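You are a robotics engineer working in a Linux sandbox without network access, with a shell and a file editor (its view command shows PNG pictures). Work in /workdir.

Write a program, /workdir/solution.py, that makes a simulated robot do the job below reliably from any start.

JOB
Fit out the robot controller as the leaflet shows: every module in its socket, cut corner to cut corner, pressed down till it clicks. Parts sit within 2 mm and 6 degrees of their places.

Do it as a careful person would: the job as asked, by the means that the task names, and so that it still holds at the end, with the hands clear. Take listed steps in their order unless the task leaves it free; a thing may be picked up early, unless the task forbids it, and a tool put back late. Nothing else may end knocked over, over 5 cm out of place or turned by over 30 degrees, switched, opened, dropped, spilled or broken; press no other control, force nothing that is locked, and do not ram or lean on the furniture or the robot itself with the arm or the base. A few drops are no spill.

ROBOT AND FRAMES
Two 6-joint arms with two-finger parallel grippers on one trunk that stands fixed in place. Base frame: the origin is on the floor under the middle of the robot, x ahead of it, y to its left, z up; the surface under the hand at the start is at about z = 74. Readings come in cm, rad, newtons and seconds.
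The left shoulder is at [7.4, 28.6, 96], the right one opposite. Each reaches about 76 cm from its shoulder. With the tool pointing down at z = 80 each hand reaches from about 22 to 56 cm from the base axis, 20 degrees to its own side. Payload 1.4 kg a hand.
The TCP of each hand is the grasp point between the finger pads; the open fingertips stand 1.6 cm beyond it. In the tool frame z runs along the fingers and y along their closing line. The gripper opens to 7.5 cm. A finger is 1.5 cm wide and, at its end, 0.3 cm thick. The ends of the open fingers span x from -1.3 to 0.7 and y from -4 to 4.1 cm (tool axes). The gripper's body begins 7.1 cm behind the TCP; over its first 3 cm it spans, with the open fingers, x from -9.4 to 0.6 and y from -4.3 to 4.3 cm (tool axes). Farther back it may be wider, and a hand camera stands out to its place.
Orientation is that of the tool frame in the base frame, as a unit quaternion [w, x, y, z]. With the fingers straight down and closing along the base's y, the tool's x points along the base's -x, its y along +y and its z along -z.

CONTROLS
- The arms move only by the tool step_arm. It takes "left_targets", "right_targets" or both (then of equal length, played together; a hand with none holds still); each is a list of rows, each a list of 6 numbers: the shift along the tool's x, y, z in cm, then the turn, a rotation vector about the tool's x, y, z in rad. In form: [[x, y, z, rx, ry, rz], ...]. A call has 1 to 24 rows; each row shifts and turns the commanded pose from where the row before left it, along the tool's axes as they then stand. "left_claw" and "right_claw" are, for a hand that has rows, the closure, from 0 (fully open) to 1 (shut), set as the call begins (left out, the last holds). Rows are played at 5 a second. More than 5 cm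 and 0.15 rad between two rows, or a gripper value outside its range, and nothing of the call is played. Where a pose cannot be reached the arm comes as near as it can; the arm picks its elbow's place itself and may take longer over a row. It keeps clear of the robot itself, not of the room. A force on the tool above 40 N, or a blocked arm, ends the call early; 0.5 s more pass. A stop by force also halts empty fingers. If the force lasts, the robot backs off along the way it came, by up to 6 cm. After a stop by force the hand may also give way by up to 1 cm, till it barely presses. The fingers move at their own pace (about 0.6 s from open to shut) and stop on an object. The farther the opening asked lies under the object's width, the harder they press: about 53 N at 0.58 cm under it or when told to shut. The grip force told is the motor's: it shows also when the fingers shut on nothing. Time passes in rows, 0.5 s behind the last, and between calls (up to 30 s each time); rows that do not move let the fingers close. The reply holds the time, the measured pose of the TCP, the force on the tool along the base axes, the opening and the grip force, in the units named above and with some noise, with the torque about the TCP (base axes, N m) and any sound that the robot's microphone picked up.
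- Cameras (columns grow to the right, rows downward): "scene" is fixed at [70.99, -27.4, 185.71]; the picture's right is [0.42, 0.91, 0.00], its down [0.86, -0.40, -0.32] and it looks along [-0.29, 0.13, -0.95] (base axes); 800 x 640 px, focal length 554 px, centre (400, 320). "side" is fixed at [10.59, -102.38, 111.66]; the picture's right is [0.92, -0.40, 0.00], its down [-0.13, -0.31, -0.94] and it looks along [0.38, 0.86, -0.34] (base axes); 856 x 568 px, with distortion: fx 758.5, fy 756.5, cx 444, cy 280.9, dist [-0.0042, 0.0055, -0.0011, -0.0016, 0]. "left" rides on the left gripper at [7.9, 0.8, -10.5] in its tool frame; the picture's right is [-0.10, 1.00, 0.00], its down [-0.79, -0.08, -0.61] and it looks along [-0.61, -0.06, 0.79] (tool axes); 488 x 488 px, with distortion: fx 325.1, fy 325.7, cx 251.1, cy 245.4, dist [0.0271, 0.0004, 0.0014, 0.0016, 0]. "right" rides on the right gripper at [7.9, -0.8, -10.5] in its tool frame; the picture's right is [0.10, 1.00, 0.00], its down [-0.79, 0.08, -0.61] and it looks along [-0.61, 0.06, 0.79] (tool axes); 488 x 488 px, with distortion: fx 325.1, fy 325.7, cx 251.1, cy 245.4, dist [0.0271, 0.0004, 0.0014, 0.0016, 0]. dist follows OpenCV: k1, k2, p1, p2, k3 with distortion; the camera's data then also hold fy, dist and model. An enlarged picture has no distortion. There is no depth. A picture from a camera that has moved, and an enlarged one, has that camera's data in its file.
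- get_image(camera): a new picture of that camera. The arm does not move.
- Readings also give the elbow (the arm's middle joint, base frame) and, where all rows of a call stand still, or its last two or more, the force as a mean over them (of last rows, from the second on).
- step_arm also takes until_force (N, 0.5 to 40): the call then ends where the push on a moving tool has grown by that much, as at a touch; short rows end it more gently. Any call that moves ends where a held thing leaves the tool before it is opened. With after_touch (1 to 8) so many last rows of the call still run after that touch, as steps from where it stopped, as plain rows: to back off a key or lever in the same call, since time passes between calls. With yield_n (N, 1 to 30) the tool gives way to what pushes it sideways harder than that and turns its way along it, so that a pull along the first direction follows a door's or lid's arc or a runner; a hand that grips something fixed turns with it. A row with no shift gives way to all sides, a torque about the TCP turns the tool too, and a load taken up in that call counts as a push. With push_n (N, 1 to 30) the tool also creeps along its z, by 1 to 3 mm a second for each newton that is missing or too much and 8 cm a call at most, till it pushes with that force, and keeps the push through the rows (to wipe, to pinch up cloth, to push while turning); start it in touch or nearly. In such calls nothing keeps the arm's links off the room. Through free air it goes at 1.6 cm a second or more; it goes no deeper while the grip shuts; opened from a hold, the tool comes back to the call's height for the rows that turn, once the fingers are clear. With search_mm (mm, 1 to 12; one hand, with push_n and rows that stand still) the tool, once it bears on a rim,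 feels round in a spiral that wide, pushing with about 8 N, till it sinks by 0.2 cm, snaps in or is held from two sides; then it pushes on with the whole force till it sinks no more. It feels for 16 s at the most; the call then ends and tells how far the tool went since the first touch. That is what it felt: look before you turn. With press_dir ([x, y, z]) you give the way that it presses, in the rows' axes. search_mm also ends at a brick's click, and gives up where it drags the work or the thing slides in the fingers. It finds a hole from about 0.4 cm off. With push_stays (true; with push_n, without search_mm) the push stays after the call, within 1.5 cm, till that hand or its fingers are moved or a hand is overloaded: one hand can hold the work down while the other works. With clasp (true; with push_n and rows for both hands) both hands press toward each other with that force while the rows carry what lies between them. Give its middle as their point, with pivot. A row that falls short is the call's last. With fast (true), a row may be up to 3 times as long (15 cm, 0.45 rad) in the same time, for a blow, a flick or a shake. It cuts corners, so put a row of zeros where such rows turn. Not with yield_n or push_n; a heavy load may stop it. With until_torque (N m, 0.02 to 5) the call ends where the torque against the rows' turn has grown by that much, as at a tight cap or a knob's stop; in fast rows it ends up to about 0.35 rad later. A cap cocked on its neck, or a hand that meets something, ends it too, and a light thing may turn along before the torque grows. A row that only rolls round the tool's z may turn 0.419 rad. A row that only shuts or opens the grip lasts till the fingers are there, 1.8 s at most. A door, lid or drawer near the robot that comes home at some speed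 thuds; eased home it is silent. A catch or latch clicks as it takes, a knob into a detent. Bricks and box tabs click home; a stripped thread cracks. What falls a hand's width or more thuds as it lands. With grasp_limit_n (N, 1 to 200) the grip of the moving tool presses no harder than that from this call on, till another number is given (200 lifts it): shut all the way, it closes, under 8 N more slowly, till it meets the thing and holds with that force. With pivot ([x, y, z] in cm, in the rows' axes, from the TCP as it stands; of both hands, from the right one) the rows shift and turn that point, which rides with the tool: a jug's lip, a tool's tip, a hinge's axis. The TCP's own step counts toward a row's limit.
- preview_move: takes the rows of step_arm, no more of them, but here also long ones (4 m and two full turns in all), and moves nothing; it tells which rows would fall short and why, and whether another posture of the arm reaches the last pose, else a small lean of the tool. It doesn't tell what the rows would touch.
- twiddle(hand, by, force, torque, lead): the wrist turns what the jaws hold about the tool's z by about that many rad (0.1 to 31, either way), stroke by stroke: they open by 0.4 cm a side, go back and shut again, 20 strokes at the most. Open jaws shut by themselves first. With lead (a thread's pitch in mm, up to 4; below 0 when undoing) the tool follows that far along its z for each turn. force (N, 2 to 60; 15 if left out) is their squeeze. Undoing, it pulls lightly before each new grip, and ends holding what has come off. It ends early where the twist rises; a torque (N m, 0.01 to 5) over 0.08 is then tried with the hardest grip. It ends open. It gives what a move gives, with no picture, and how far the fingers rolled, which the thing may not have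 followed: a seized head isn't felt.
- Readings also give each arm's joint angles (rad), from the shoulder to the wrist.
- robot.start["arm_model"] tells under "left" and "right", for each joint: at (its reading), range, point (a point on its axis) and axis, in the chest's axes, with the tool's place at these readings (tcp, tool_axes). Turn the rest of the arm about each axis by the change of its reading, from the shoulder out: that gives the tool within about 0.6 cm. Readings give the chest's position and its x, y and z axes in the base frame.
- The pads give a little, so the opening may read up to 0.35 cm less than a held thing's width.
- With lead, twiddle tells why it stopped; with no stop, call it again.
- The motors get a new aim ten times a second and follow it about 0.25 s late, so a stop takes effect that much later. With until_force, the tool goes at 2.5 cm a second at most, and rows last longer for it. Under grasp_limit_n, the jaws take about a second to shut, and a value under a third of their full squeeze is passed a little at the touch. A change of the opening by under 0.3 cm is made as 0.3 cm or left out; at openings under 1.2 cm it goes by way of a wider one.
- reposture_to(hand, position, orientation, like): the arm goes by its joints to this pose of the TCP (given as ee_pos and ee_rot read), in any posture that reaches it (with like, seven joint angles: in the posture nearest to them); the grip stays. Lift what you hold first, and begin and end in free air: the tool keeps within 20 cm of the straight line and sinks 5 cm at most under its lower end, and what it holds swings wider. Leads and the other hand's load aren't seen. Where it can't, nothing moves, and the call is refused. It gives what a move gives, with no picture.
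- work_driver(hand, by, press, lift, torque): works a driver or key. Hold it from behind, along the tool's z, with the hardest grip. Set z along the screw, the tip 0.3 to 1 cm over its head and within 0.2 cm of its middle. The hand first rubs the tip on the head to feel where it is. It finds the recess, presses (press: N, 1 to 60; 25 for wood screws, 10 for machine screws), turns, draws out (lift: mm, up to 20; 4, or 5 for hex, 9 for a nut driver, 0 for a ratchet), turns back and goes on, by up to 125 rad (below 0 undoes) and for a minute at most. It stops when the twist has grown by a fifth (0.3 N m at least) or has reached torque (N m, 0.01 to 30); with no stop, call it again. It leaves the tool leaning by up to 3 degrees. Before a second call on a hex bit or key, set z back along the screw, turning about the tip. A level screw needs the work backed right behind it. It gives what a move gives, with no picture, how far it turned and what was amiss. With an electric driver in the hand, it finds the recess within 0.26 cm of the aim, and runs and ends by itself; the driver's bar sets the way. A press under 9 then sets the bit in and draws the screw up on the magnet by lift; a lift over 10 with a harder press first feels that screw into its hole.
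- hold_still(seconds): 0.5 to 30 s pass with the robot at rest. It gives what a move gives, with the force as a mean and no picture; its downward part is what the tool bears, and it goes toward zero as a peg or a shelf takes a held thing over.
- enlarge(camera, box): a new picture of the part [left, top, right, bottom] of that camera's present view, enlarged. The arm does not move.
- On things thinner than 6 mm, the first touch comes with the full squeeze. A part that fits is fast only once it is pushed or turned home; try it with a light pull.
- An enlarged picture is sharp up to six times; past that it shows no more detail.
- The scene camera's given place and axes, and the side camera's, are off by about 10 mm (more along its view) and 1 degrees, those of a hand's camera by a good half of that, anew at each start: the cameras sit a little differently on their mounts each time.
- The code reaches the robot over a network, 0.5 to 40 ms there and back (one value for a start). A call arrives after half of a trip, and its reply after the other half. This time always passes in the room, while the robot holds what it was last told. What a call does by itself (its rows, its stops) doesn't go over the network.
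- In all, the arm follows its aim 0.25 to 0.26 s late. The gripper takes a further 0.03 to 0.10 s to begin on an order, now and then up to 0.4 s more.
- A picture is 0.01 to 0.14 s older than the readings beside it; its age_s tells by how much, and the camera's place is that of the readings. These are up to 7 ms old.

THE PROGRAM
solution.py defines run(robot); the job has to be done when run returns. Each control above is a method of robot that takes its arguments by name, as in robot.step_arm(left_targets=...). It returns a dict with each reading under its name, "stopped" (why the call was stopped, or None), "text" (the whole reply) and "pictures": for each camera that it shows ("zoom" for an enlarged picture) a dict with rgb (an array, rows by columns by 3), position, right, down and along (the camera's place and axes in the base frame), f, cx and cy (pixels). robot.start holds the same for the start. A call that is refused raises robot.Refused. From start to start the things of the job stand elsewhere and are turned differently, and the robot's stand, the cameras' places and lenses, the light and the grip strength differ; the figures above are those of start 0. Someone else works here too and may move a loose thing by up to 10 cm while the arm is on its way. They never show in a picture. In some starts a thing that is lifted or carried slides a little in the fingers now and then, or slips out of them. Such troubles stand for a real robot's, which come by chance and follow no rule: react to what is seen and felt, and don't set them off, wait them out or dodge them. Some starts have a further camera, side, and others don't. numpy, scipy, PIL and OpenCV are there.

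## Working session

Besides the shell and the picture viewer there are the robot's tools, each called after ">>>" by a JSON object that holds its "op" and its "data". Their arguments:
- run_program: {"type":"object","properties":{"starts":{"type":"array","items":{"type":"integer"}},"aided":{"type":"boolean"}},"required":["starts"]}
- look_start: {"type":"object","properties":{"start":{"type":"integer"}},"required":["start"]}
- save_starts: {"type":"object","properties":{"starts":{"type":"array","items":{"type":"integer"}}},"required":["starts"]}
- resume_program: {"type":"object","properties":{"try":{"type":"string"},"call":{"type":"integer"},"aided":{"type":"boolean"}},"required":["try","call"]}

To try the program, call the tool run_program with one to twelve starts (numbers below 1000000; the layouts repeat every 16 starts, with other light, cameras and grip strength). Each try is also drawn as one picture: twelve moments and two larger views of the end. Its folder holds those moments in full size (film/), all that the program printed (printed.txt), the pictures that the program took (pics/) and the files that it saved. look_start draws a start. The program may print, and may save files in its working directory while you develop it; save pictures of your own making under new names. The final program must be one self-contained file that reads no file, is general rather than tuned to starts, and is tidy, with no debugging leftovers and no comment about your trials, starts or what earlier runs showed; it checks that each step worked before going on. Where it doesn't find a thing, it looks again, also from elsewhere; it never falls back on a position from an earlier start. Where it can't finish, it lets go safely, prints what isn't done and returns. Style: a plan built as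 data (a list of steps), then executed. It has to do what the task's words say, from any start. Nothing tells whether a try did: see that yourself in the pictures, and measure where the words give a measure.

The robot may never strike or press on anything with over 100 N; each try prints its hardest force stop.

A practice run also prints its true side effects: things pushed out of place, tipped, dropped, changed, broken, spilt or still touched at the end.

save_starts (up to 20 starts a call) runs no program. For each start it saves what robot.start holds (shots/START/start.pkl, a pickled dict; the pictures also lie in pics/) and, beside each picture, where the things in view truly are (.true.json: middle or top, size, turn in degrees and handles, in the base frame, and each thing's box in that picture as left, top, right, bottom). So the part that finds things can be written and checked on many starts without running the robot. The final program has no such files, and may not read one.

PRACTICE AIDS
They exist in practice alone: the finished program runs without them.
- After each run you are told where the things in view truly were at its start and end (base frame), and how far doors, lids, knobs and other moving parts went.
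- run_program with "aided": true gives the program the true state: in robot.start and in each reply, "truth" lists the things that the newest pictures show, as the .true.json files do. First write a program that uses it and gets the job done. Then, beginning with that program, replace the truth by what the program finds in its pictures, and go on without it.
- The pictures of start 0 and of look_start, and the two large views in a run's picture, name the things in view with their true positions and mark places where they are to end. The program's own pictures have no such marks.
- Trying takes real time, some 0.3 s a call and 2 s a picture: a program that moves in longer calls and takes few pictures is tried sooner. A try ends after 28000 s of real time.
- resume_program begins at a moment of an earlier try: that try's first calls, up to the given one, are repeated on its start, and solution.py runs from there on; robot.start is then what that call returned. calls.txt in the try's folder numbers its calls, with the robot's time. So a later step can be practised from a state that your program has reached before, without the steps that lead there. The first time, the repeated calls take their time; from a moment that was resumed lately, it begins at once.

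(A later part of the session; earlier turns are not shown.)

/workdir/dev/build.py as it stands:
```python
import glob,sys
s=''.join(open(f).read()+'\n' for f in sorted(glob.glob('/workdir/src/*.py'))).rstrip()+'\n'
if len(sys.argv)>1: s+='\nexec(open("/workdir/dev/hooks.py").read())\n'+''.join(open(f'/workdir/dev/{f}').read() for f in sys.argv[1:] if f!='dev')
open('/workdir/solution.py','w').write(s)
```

```bash
cd /workdir; python dev/build.py; sed -n 1,620p solution.py
```

```text
"""Fits out the robot controller: every module into its socket, in the leaflet's order, pressed till it clicks.

The scene camera finds the board and the modules. Each arm then learns its own errors from its camera's views of the
board. A module is set down and taken anew till a hand holds it so that it can be pressed home. Whatever is moved,
slips or falls is sought again. Lengths are in cm.
"""

import contextlib
import functools
import itertools
import math
from dataclasses import dataclass

import cv2
import numpy as np
from scipy.optimize import linear_sum_assignment
from scipy.spatial import ConvexHull
from scipy.spatial.transform import Rotation

# ---------------------------------------------------------------- geometry

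DEG = math.pi / 180
EX, EY, EZ = np.eye(3)


def rot(vector):
    return Rotation.from_rotvec(np.asarray(vector, float)).as_matrix()


def rotvec(matrix):
    return Rotation.from_matrix(matrix).as_rotvec()


def frame(turn=None, place=None):
    """A 4 x 4 pose, or a stack of them."""
    turn = np.eye(3) if turn is None else np.asarray(turn, float)
    place = np.zeros(3) if place is None else np.asarray(place, float)
    pose = np.zeros(np.broadcast_shapes(turn.shape[:-2], place.shape[:-1]) + (4, 4))
    pose[..., :3, :3], pose[..., :3, 3], pose[..., 3, 3] = turn, place, 1
    return pose


def shift(vector):
    return frame(None, vector)


def inv(pose):
    back = np.swapaxes(pose[..., :3, :3], -1, -2)
    return frame(back, -(back @ pose[..., :3, 3:])[..., 0])


def apply(pose, points):
    return points @ np.swapaxes(pose[..., :3, :3], -1, -2) + (
        pose[:3, 3] if pose.ndim == 2 else pose[..., None, :3, 3])


def motion(six):
    """The pose for a shift (cm) and a rotation vector (rad)."""
    return frame(rot(six[3:6]), six[:3])


def six_of(pose):
    return np.concatenate([pose[:3, 3], rotvec(pose[:3, :3])])


def adjoint(pose):
    """Carries a small motion from a frame's own axes to those in which its pose is given."""
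    turn = pose[:3, :3]
    return np.block([[turn, np.cross(pose[:3, 3], turn.T).T], [np.zeros((3, 3)), turn]])


def apart(a, b):
    """Distance (cm) and angle (degrees) between two poses."""
    d = six_of(inv(a) @ b)
    return float(np.linalg.norm(d[:3])), float(np.linalg.norm(d[3:]) / DEG)


def between(a, b, part):
    turn = rotvec(a[:3, :3].T @ b[:3, :3])
    return frame(a[:3, :3] @ rot(turn * part), a[:3, 3] * (1 - part) + b[:3, 3] * part)


def unit(v):
    return v / (np.linalg.norm(v, axis=-1, keepdims=True) + 1e-12)


def grid(xs, ys, zs):
    """All points with these coordinates, row by row."""
    return np.stack(np.meshgrid(xs, ys, zs), -1).reshape(-1, 3)


def turn_onto(a, b):
    """The least turn that takes one direction into another."""
    axis = np.cross(a, b)
    return rot(unit(axis) * math.atan2(np.linalg.norm(axis), a @ b))


class Solid:
    """A convex body: its corners, face planes and edges."""

    def __init__(self, points):
        points = np.asarray(points, float)
        hull = ConvexHull(points)
        planes = []
        for plane in hull.equations:
            if not any(np.allclose(plane, other, atol=1e-6) for other in planes):
                planes.append(plane)
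        self.corners = points[hull.vertices]
        self.normals, self.offsets = np.array(planes)[:, :3], np.array(planes)[:, 3]
        self.middle = self.corners.mean(0)
        self.radius = np.linalg.norm(self.corners - self.middle, axis=1).max()
        on = np.abs(self.corners @ self.normals.T + self.offsets) < 1e-5
        self.edges = []
        for i, j in itertools.combinations(range(len(planes)), 2):
            ends = np.flatnonzero(on[:, i] & on[:, j])
            if len(ends) == 2:
                self.edges.append((*self.corners[ends], i, j))

    def gap(self, points):
        """How far points lie outside (never overrated); negative inside."""
        return (points @ self.normals.T + self.offsets).max(-1)

    def hides(self, eye, points, margin=0.0):
        """Whether the body, grown by margin, cuts the sight lines from eye to points."""
        start = self.normals @ eye + self.offsets - margin
        rate = (points - eye) @ self.normals.T
        rate = np.where(np.abs(rate) < 1e-9, 1e-9, rate)
        cut = -start / rate
        enter = np.where(rate < 0, cut, 0).max(-1)
        leave = np.where(rate > 0, cut, 1).min(-1)
        return np.maximum(enter, 0) < np.minimum(leave, 1)

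    def skin(self, spacing):
        """Points along all edges."""
        lines = [np.linspace(a, b, int(np.linalg.norm(b - a) / spacing) + 2) for a, b, _, _ in self.edges]
        return np.unique(np.round(np.vstack(lines), 4), axis=0)


def box(low, high):
    return Solid(list(itertools.product(*zip(low, high))))


# ---------------------------------------------------------------- the arms

HANDS = ("left", "right")
SIDE = {"left": 1, "right": -1}
SHOULDER = {hand: np.array([6.0, 30.0 * side, 96.0]) for hand, side in SIDE.items()}
JOINT_LOW = np.array([-2.58309, -1.53589, 0.03491, -1.53589, 0.03491, -2.05949])
JOINT_HIGH = np.array([3.01942, 2.05949, 3.05433, 1.53589, 3.10669, 2.05949])
JOINT_STIFFNESS = np.array([80.0, 80, 80, 10, 10, 10])
UPPER_ARM, FOREARM, FOREARM_RISE = 26.4, math.hypot(24.5, 6.0), math.atan2(6.0, 24.5)
DOWN = np.diag([-1.0, 1.0, -1.0])
LINK_SHIFTS = ((2, 0, 0), (0, 0, UPPER_ARM), (24.5, 0, 6), (0, 0, -7.4), (0, 0, 0))
JOINT_AXES = (2, 1, 1, 1, 0, 2)
JOINT_ZERO = np.array([0, 0, 1, 1, 1, 0]) * math.pi / 2
FLANGE_TO_TCP = frame(DOWN, (-4.4, 0, -16.63))
STRAIGHTEST = 14 * DEG


def spin(axis, angle):
    """Turns about a coordinate axis, for an array of angles."""
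    angle = np.asarray(angle, float)
    turn, (i, j) = np.zeros(angle.shape + (3, 3)), ((axis + 1) % 3, (axis + 2) % 3)
    turn[..., axis, axis] = 1
    turn[..., i, i] = turn[..., j, j] = np.cos(angle)
    turn[..., j, i], turn[..., i, j] = np.sin(angle), -np.sin(angle)
    return turn


def joint_signs(hand):
    return np.array([-SIDE[hand], 1, 1, 1, SIDE[hand], SIDE[hand]])


def link_frames(hand, joints):
    """The frames of the six links and of the tool."""
    angles = (np.asarray(joints) - JOINT_ZERO) * joint_signs(hand)
    frames = [frame(spin(2, angles[..., 0]), SHOULDER[hand])]
    for index, offset in enumerate(LINK_SHIFTS, 1):
        frames.append(frames[-1] @ frame(spin(JOINT_AXES[index], angles[..., index]), offset))
    return frames + [frames[-1] @ FLANGE_TO_TCP]


def forward(hand, joints):
    return link_frames(hand, joints)[-1]


def inverse(hand, pose, straightest=0.0):
    """Joint angles for tool poses. Out of reach, the elbow keeps a bend of straightest."""
    axes, side = pose[..., :3, :3], SIDE[hand]
    wrist = pose[..., :3, 3] - 4.4 * axes[..., 0] - 16.63 * axes[..., 2] - SHOULDER[hand]
    bearing = np.arctan2(wrist[..., 1], wrist[..., 0])
    c, s = np.cos(bearing)[..., None], np.sin(bearing)[..., None]
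    out, across, up = (axes[..., 0, :] * c + axes[..., 1, :] * s, axes[..., 1, :] * c - axes[..., 0, :] * s,
                       axes[..., 2, :])
    tilt = np.arctan2(out[..., 2], -up[..., 2])
    far = np.hypot(wrist[..., 0], wrist[..., 1]) - 2 - 7.4 * np.sin(tilt)
    high = wrist[..., 2] + 7.4 * np.cos(tilt)
    span = np.hypot(far, high)
    bend = np.arccos(np.clip((span ** 2 - UPPER_ARM ** 2 - FOREARM ** 2) / (2 * UPPER_ARM * FOREARM), -1, 1))
    bend = np.maximum(bend, straightest)
    lift = np.arctan2(far, high) - np.arctan2(FOREARM * np.sin(bend), UPPER_ARM + FOREARM * np.cos(bend))
    ahead = out * np.cos(tilt)[..., None] + up * np.sin(tilt)[..., None]
    return np.stack([-side * bearing, lift, bend + FOREARM_RISE, math.pi - tilt - lift - bend - FOREARM_RISE,
                     math.pi / 2 + side * np.arcsin(np.clip(across[..., 2], -1, 1)),
                     side * np.arctan2(-ahead[..., 1], -ahead[..., 0])], -1)


def joint_screws(hand, frames):
    """Each joint's axis and a point on it."""
    axes = [frames[j][..., :3, JOINT_AXES[j]] * sign for j, sign in enumerate(joint_signs(hand))]
    return np.stack(axes, -2), np.stack([link[..., :3, 3] for link in frames[:6]], -2)


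def weight_torques(hand, joints):
    """Roughly what the links' weight does to each joint (N m)."""
    frames = link_frames(hand, joints)
    axes, points = joint_screws(hand, frames)
    masses = ((1, 1.2, (0, 0, 13)), (2, 1.0, (12, 0, 5)), (3, 0.45, (5, 0, -5)), (4, 0.4, (0, 0, 0)),
              (5, 0.7, (0, 0, -6)))
    total = 0
    for link, mass, middle in masses:
        lever = (frames[link] @ (*middle, 1))[..., None, :3] - points
        total = total + np.sum(np.cross(lever, -0.0981 * mass * EZ) * axes, -1) * (np.arange(6) <= link)
    return total


class Kinematics:
    """Where the tool truly is at given joint readings, learnt from what the hand's camera sees.

    The errors are a shifted base, a shifted tool, an offset in each joint and a sag under the arm's weight.
    """

    SLACK = np.array([2, 2, 1, 0.006, 0.006, 0.03] + [0.3] * 3 + [0.02] * 3 + [0.06] * 6 + [0.004] * 3 + [0.02] * 3)
    FLOOR = np.diag(np.array([0.07] * 3 + [0.003] * 3) ** 2)

    def __init__(self, hand):
        self.hand, self.errors, self.sightings = hand, np.zeros(24), []

    def parts(self, errors):
        base = shift(SHOULDER[self.hand]) @ motion(errors[:6]) @ shift(-SHOULDER[self.hand])
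        return base, motion(errors[6:12]), errors[12:18], errors[18:]

    def tool(self, joints, errors=None, torques=None):
        base, tip, offsets, sag = self.parts(self.errors if errors is None else errors)
        torques = weight_torques(self.hand, joints) if torques is None else torques
        return base @ forward(self.hand, joints + offsets + sag * torques) @ tip

    def joints(self, pose, straightest=-1.0, rough=False):
        """The readings at which the tool truly has this pose."""
        base, tip, offsets, sag = self.parts(self.errors)
        ideal = inv(base) @ pose @ inv(tip)
        slip = offsets + sag * weight_torques(self.hand, np.array([0, 0.9, 1.0, 0.8, 1.57, 0]))
        true = inverse(self.hand, ideal, max(0.0, straightest + slip[2]))
        if not rough:
            slip = offsets + sag * weight_torques(self.hand, true - slip)
        return true - slip

    def ends(self, joints):
        """The least and the greatest readings that the joints allow. The wrist's end nears as the elbow straightens."""
        offsets, unknown = self.errors[12:18], 0 if self.sightings else 5 * DEG
        straight = np.clip((50 * DEG + FOREARM_RISE - joints[..., 2:3]) / (30 * DEG), 0, 1)
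        return (JOINT_LOW - np.minimum(offsets, 0) + unknown,
                JOINT_HIGH - np.maximum(offsets, 0) - unknown - straight * np.eye(6)[3] * 5 * DEG)

    def allowed(self, joints):
        low, high = self.ends(joints)
        return np.clip(joints, low + DEG, high - DEG)

    def strain(self, joints, margin=0.0):
        """A cost for a posture that is near the arm's limits, infinite beyond them."""
        bend, lean = joints[..., 2] - FOREARM_RISE, np.abs(joints[..., 4] - math.pi / 2)
        low, high = self.ends(joints)
        spare = np.minimum(joints - low, high - joints).min(-1)
        cost = np.clip(2 - bend / (18 * DEG), 0, 2) + np.clip(1 - spare / (10 * DEG), 0, 1) + 0.3 * lean
        usable = (bend > STRAIGHTEST + 3 * DEG + margin) & (spare > 3 * DEG + margin) & (lean < 66 * DEG - margin)
        return np.where(usable & (bend < 135 * DEG) & (np.abs(joints[..., 0]) < 110 * DEG), cost, np.inf)

    def learn(self, joints, tool, spread):
        """Take in one sighting of the tool's pose, with its covariance in the tool's axes."""
        self.sightings.append((joints, tool, np.linalg.inv(np.linalg.cholesky(spread + self.FLOOR))))
        joints, tools, scales = map(np.array, zip(*self.sightings))
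        torques = weight_torques(self.hand, joints)

        def misses(errors):
            off = inv(self.tool(joints, errors, torques)) @ tools
            return (scales @ np.hstack([off[:, :3, 3], rotvec(off[:, :3, :3])])[..., None])[..., 0]

        for turn in range(4):
            miss = misses(self.errors)
            slope = np.stack([(misses(self.errors + step) - miss).ravel() for step in np.eye(24) * 1e-5], 1) / 1e-5
            trust = 1 / (1 + np.sum(miss ** 2, 1) / 30) if turn or len(miss) > 8 else np.ones(len(miss))
            weighted = slope.T * np.repeat(trust, 6)
            self.errors = self.errors - np.linalg.solve(weighted @ slope + np.diag(self.SLACK ** -2),
                                                        weighted @ miss.ravel() + self.errors / self.SLACK ** 2)


# ---------------------------------------------------------------- pictures and edge fitting


def camera_pose(picture):
    axes = np.stack([picture["right"], picture["down"], picture["along"]], 1).astype(float)
    left, _, right = np.linalg.svd(axes)
    return frame(left @ right, picture["position"])


class View:
    """A picture freed of distortion, with the pose of its camera."""

    def __init__(self, picture, pose=None):
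        rgb = np.asarray(picture["rgb"])
        self.f, self.cx, self.cy = float(picture["f"]), picture["cx"] - 0.5, picture["cy"] - 0.5
        if picture.get("dist") is not None:
            lens = np.array([[self.f, 0, self.cx], [0, picture.get("fy", self.f), self.cy], [0, 0, 1]])
            plain = np.array([[self.f, 0, self.cx], [0, self.f, self.cy], [0, 0, 1]])
            maps = cv2.initUndistortRectifyMap(lens, np.array(picture["dist"], float), None, plain,
                                               rgb.shape[1::-1], cv2.CV_32FC1)
            rgb = cv2.remap(rgb, *maps, cv2.INTER_CUBIC, borderMode=cv2.BORDER_REPLICATE)
        self.image = cv2.GaussianBlur(rgb.astype(np.float32), (0, 0), 0.7)
        self.size = np.array(rgb.shape[1::-1])
        self.pose = camera_pose(picture) if pose is None else pose
        self.blockers = []

    def pixels(self, seen):
        depth = np.maximum(seen[..., 2:], 1e-3)
        return seen[..., :2] / depth * self.f + (self.cx, self.cy)

    def project(self, points):
        return self.pixels(apply(inv(self.pose), np.asarray(points, float)))

    def rays(self, pixels):
        pixels = np.asarray(pixels, float)
        flat = (pixels - (self.cx, self.cy)) / self.f
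        return np.concatenate([flat, np.ones_like(flat[..., :1])], -1) @ self.pose[:3, :3].T

    def on_level(self, pixels, height):
        rays = self.rays(pixels)
        return self.pose[:3, 3] + rays * (height - self.pose[2, 3]) / rays[..., 2:]

    def inside(self, pixels, border=3):
        return np.all((pixels >= border) & (pixels <= self.size - 1 - border), -1)

    def colours(self, pixels, image=None):
        flat = pixels.reshape(len(pixels), -1, 2).astype(np.float32)
        found = cv2.remap(self.image if image is None else image, flat[..., 0], flat[..., 1],
                          cv2.INTER_LINEAR, borderMode=cv2.BORDER_REPLICATE)
        return found.reshape(pixels.shape[:-1] + (-1,))

    def open_to(self, points):
        """Which points (base frame) lie in the picture with nothing known in front of them."""
        seen = apply(inv(self.pose), points)
        free = (seen[:, 2] > 1) & self.inside(self.pixels(seen))
        for solid, pose, margin in self.blockers:
            if free.any():
                back = inv(pose)
                free[free] = ~solid.hides(apply(back, self.pose[:3, 3]), apply(back, points[free]), margin)
        return free


def zoom_box(view, point, half):
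    """The part of a picture that shows half cm around a point."""
    seen = apply(inv(view.pose), point)
    span = view.size / view.size.min() * np.clip(view.f * half / seen[2], view.size.min() / 12, view.size.min() / 2)
    middle = np.clip(view.pixels(seen), span, view.size - span)
    return [int(round(edge)) for edge in (*(middle - span), *(middle + span))]


@dataclass
class Marks:
    """Points on the edges of a model. side points to the lighter side, where that is known."""
    points: np.ndarray
    ways: np.ndarray
    sides: np.ndarray
    weights: np.ndarray
    lines: np.ndarray

    def __getitem__(self, which):
        return Marks(self.points[which], self.ways[which], self.sides[which], self.weights[which],
                     self.lines[which])

    def __len__(self):
        return len(self.points)


def marks_along(lines, spacing):
    """Marks for lines given as (start, end, lighter side or None, weight)."""
    parts = []
    for index, (a, b, side, weight) in enumerate(lines):
        count = max(1, round(np.linalg.norm(b - a) / spacing))
        along = (np.arange(count)[:, None] + 1) / (count + 1)
        side = np.zeros(3) if side is None else side
        parts.append((a + (b - a) * along, np.tile(unit(b - a), (count, 1)), np.tile(side, (count, 1)),
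                      np.full(count, float(weight)), np.full(count, index)))
    return Marks(*map(np.concatenate, zip(*parts)))


def image_marks(view, marks, pose):
    """Marks in the camera's frame, their pixels, and the edges' normals in the picture."""
    relative = inv(view.pose) @ pose
    seen = apply(relative, marks.points)
    pixels = view.pixels(seen)
    tangent = unit(view.pixels(apply(relative, marks.points + 0.01 * marks.ways)) - pixels)
    normal = tangent[:, ::-1] * (-1, 1)
    lighter = np.sum((view.pixels(apply(relative, marks.points + 0.01 * marks.sides)) - pixels) * normal, 1)
    return seen, pixels, np.where(lighter[:, None] < 0, -normal, normal)


def nearest_edges(view, marks, pixels, normal, reach):
    """For each mark the offset (pixels) to the likeliest edge within reach, and that edge's contrast."""
    step = 1.0 if reach > 4 else 0.5
    count = int(math.ceil(reach / step)) + 2
    across = np.arange(-count, count + 1) * step
    tangent = normal[:, ::-1] * (1, -1)
    taps = (pixels[:, None, None] + across[None, :, None, None] * normal[:, None, None]
            + np.array([-3, -1.5, 0, 1.5, 3])[None, None, :, None] * tangent[:, None, None])
    colour = view.colours(taps).mean(2)
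    change = (colour[:, 2:] - colour[:, :-2]) / step
    signed = np.any(marks.sides != 0, 1)[:, None]
    slope = np.where(signed, np.maximum(change.mean(-1), 0), np.sqrt((change ** 2).mean(-1)))
    before, middle, after, across = slope[:, :-2], slope[:, 1:-1], slope[:, 2:], across[2:-2]
    contrast = middle / (colour[:, 2:-2].mean(-1) + 14)
    liking = np.minimum(contrast, 0.25 + 0.1 * contrast) * np.exp(-(across / reach) ** 2)
    liking = liking * ((middle >= before) & (middle > after))
    best = np.arange(len(pixels)), liking.argmax(1)
    bow = np.minimum(before[best] - 2 * middle[best] + after[best], -1e-9)
    fine = np.clip(0.5 * (before[best] - after[best]) / bow, -0.5, 0.5)
    return across[best[1]] + fine * step, np.where(liking[best] > 0, contrast[best], 0)


@dataclass
class Fit:
    pose: np.ndarray
    support: float = 0.0
    count: int = 0
    spread: np.ndarray = None


def visible_marks(view, model, pose):
    marks = model.marks(apply(inv(pose), view.pose[:3, 3]), view.f)
    return marks[view.open_to(apply(pose, marks.points))]


def fit_edges(views, model, pose, slack, reaches=(10, 6, 3, 2), expected=None):
    """Refine a model's pose on the edges in pictures.

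    slack gives how far the pose may stray from expected, along and about the model's axes.
    """
    expected = pose if expected is None else expected
    slack = np.asarray(slack, float)
    stiffness = np.diag(slack ** -2.0) if slack.ndim == 1 else np.linalg.inv(slack)
    result = Fit(pose)
    for reach in reaches:
        rows, misses, weights, nominal = [], [], [], []
        for view in views:
            marks = visible_marks(view, model, pose)
            if len(marks) < 4:
                continue
            seen, pixels, normal = image_marks(view, marks, pose)
            miss, strength = nearest_edges(view, marks, pixels, normal, reach)
            slope = np.column_stack([normal, -np.sum(normal * seen[:, :2], 1) / seen[:, 2]])
            slope = (slope * view.f / seen[:, 2:]) @ (inv(view.pose) @ pose)[:3, :3]
            rows.append(np.hstack([slope, np.cross(marks.points, slope)]))
            misses.append(miss)
            weights.append(marks.weights * np.clip((strength - 0.015) / 0.06, 0, 1))
            nominal.append(marks.weights)
        if not rows:
            return Fit(pose)
        rows, misses, weights, nominal = map(np.concatenate, (rows, misses, weights, nominal))
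        drift, step = six_of(inv(expected) @ pose), np.zeros(6)
        for width in (1.0, 0.6, 0.4, 0.3, 0.3):
            scale = max(0.7, width * reach * 0.7)
            trust = weights / (1 + ((misses - rows @ step) / scale) ** 2) ** 2 / (2 * scale) ** 2
            normal_matrix = rows.T @ (rows * trust[:, None]) + stiffness
            step = np.linalg.solve(normal_matrix, rows.T @ (trust * misses) - stiffness @ drift)
        pose = pose @ motion(step)
        agree = weights * np.exp(-0.5 * ((misses - rows @ step) / 1.0) ** 2)
        result = Fit(pose, float(agree.sum() / nominal.sum()), len(rows), np.linalg.inv(normal_matrix))
    return result


def slide_search(view, model, poses, reach, keep=1):
    """Slide the model over the picture by up to reach pixels, from each of several poses.

    Gives (score, pose) for the best places; the slide is taken as a shift across the line of sight.
    """
    shrink = max(1, int(round(reach / 30)))
    small = cv2.resize(np.log(view.image + 14), None, fx=1 / shrink, fy=1 / shrink, interpolation=cv2.INTER_AREA)
    gx, gy = (cv2.Sobel(small, cv2.CV_32F, *order) / 4 for order in ((1, 0), (0, 1)))
    span, maps = int(reach / shrink) + 1, {}

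    def response(heading, signed):
        if (heading, signed) not in maps:
            change = gx * math.cos(heading * math.pi / 8) + gy * math.sin(heading * math.pi / 8)
            total = np.sqrt((gx ** 2 + gy ** 2).mean(-1))
            along = np.maximum(change.mean(-1), 0) if signed else np.sqrt((change ** 2).mean(-1))
            level = np.minimum(along, 0.2) / 0.2 * (along / (total + 0.01)) ** 4
            level = cv2.GaussianBlur(cv2.dilate(level.astype(np.float32), np.ones((3, 3))), (0, 0), 0.8)
            maps[heading, signed] = np.pad(level, span)
        return maps[heading, signed]

    found = []
    for pose in poses:
        marks = visible_marks(view, model, pose)
        if len(marks) < 8:
            continue
        marks = marks[::max(1, len(marks) // 250)]
        seen, pixels, normal = image_marks(view, marks, pose)
        cells = np.clip((pixels + 0.5) // shrink, 0, np.array(small.shape[1::-1]) - 1).astype(int)
        headings = np.round(np.arctan2(normal[:, 1], normal[:, 0]) * 8 / math.pi).astype(int)
        total = np.zeros((2 * span + 1,) * 2, np.float32)
        for (u, v), heading, signed, weight in zip(cells, headings, np.any(marks.sides != 0, 1), marks.weights):
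            level = response(heading % (16 if signed else 8), bool(signed))
            total += weight * level[v:v + 2 * span + 1, u:u + 2 * span + 1]
        total /= marks.weights.sum()
        for _ in range(keep):
            v, u = np.unravel_index(total.argmax(), total.shape)
            slide = np.array([u - span, v - span, 0]) * shrink * np.median(seen[:, 2]) / view.f
            found.append((float(total[v, u]), shift(view.pose[:3, :3] @ slide) @ pose))
            total[max(0, v - 4):v + 5, max(0, u - 4):u + 5] = 0
    return sorted(found, key=lambda pair: -pair[0])


# ---------------------------------------------------------------- the gripper, in the tool's axes

WIDEST = 7.5
TIP, FRONT = 1.6, 0.7
# Level by level: z, the x of the finger's flank, and the finger's thickness.
FINGER = np.array([(1.6, -0.4, 0.25), (0.6, -1.3, 0.43), (-0.3, -2.0, 0.59), (-1.1, -2.6, 0.73), (-2.3, -3.6, 1.25),
                   (-3.5, -4.6, 1.75), (-4.3, -5.6, 2.1), (-4.9, -6.6, 2.3)])
FINGER_SOLIDS = [Solid([(x, y, z) for z, flank, thick in levels for x in (FRONT, flank) for y in (0, thick * side)])
                 for side in (1, -1) for levels in (FINGER[:4], np.vstack([FINGER[3:], (-6.6, -9.3, 2.6)]))]
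PALM = box((-9.4, -7, -12), (1.2, 7, -5.9))


def gripper_blockers(tool, opening):
    sides = (1, 1, -1, -1)
    fingers = [(solid, tool @ shift(EY * side * opening / 2), 0.12) for solid, side in zip(FINGER_SOLIDS, sides)]
    return fingers + [(PALM, tool, 0.2)]


def finger_points(opening):
    """Points that outline the fingers."""
    half = [(x, opening / 2 + y * thick, z) for z, flank, thick in FINGER[:6]
            for x, y in ((FRONT, 1), (flank, 0.5), ((FRONT + flank) / 2, 0.9), (FRONT, 0))[:2 + (z < 0) + (z < -2)]]
    return np.vstack([half, np.multiply(half, (1, -1, 1))])


def body_points(opening):
    """Points that outline the rest of the hand, camera included."""
    wide = max(4.2, opening / 2 + 2.4)
    rails = [(x, y, z) for x, z in ((FRONT, -6.4), (-9.3, -5.6)) for y in np.linspace(-wide, wide, 5)]
    rails += [(x, y, z) for x, z in ((FRONT, -8.8), (-9.3, -8.8), (-8.8, -11.3)) for y in (-4.2, -1.4, 1.4, 4.2)]
    roots = [(x, y * (opening / 2 + out), z) for y in (1, -1)
             for x, out, z in ((FRONT, 2.3, -4.9), (-2.5, 2.3, -4.9), (-5.6, 1, -4.3), (-7.4, 1, -5.1))]
    camera = [(x, y, z) for x, z in ((8.9, -10.2), (10.4, -11.8), (8.9, -13.3)) for y in (-1.4, 1.4)]
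    return np.array(rails + roots + camera + [(3, 0, -11.4), (5.5, 0, -11.4), (7.5, 0, -11.2)])


class FingerModel:
    """The outline of the fingers as the hand's camera sees it."""

    OUTER = ((0.27, 1.6), (0.74, -1.1), (2.06, -4.2))
    FLANK = ((FRONT, 1.6), (-0.4, 1.6), (-0.78, 1.2), (-1.32, 0.6), (-1.8, 0.0), (-3.73, -3.0))

    def __init__(self, opening):
        lines = []
        for side in (1, -1):
            y = side * opening / 2
            outer = [np.array([FRONT, y + side * thick, z]) for thick, z in self.OUTER]
            flank = [np.array([x, y, z]) for x, z in self.FLANK]
            lines += [(a, b, side * EY, 1) for a, b in zip(outer, outer[1:])]
            lines += [(a, b, -side * EY, 1) for a, b in zip(flank, flank[1:])] + [(flank[0], outer[0], EZ, 3)]
        self.all_marks = marks_along(lines, 0.2)

    def marks(self, eye, focal):
        return self.all_marks


# ---------------------------------------------------------------- the things of the job
# A module's axes: x through its thickness, y along its length, z up from its foot.
# Its cut corner is at (+x, -y), and so is that of each socket in the board's axes.

TABLE = 74.0
RIM_HEIGHT, SOCKET_DEPTH, BEVEL = 2.4, 1.2, 0.1


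def outline(width, length, cut, grow=0.0):
    cut, x, y = cut + grow * (2 - math.sqrt(2)), width / 2 + grow, length / 2 + grow
    return np.array([(-x, -y, 0), (x - cut, -y, 0), (x, cut - y, 0), (x, y, 0), (-x, y, 0)])


class Kind:
    """A type of module: its shape and its looks."""

    def __init__(self, name, size, cut, colour, finned=False):
        self.name, self.size, self.cut, self.colour, self.finned = name, np.array(size, float), cut, colour, finned
        width, length, height = size
        self.weight = 0.0095 * width * length * height
        rings = [(-BEVEL, -height / 2), (0, BEVEL - height / 2), (0, height / 2 - BEVEL), (-BEVEL, height / 2)]
        self.shape = Solid(np.vstack([outline(width, length, cut, grow) + z * EZ for grow, z in rings]))
        self.body = Solid(np.vstack([outline(width, length, cut) + z * EZ for z in (-height / 2, height / 2)]))
        self.skin = self.body.skin(0.7)
        lines = [(a, b, None, 1) for a, b, _, _ in self.shape.edges]
        faces = [(i, j) for _, _, i, j in self.shape.edges]
        self.all_marks = marks_along(lines, max(size) / 22)
        self.beside = np.array(faces)[self.all_marks.lines]
        upright = np.abs(self.shape.normals[:, 2])
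        self.bevelled = ((upright > 0.1) & (upright < 0.9))[self.beside].any(1)

    def marks(self, eye, focal):
        marks = self.all_marks
        facing = np.einsum("nk,njk->nj", unit(eye - marks.points), self.shape.normals[self.beside])
        front, back = facing.max(1), facing.min(1)
        weights = np.where(back < 0, 1.0, np.where(self.bevelled, 0.2, 0.6))
        weights = weights * (front > 0) * ((back < 0) | (back > 0.08))
        marks = Marks(marks.points, marks.ways, marks.sides, weights, marks.lines)
        return marks[weights > 0]

    def rise(self, pose):
        """The height of the module's middle over what it rests on."""
        return -(self.shape.corners @ pose[2, :3]).min()
```

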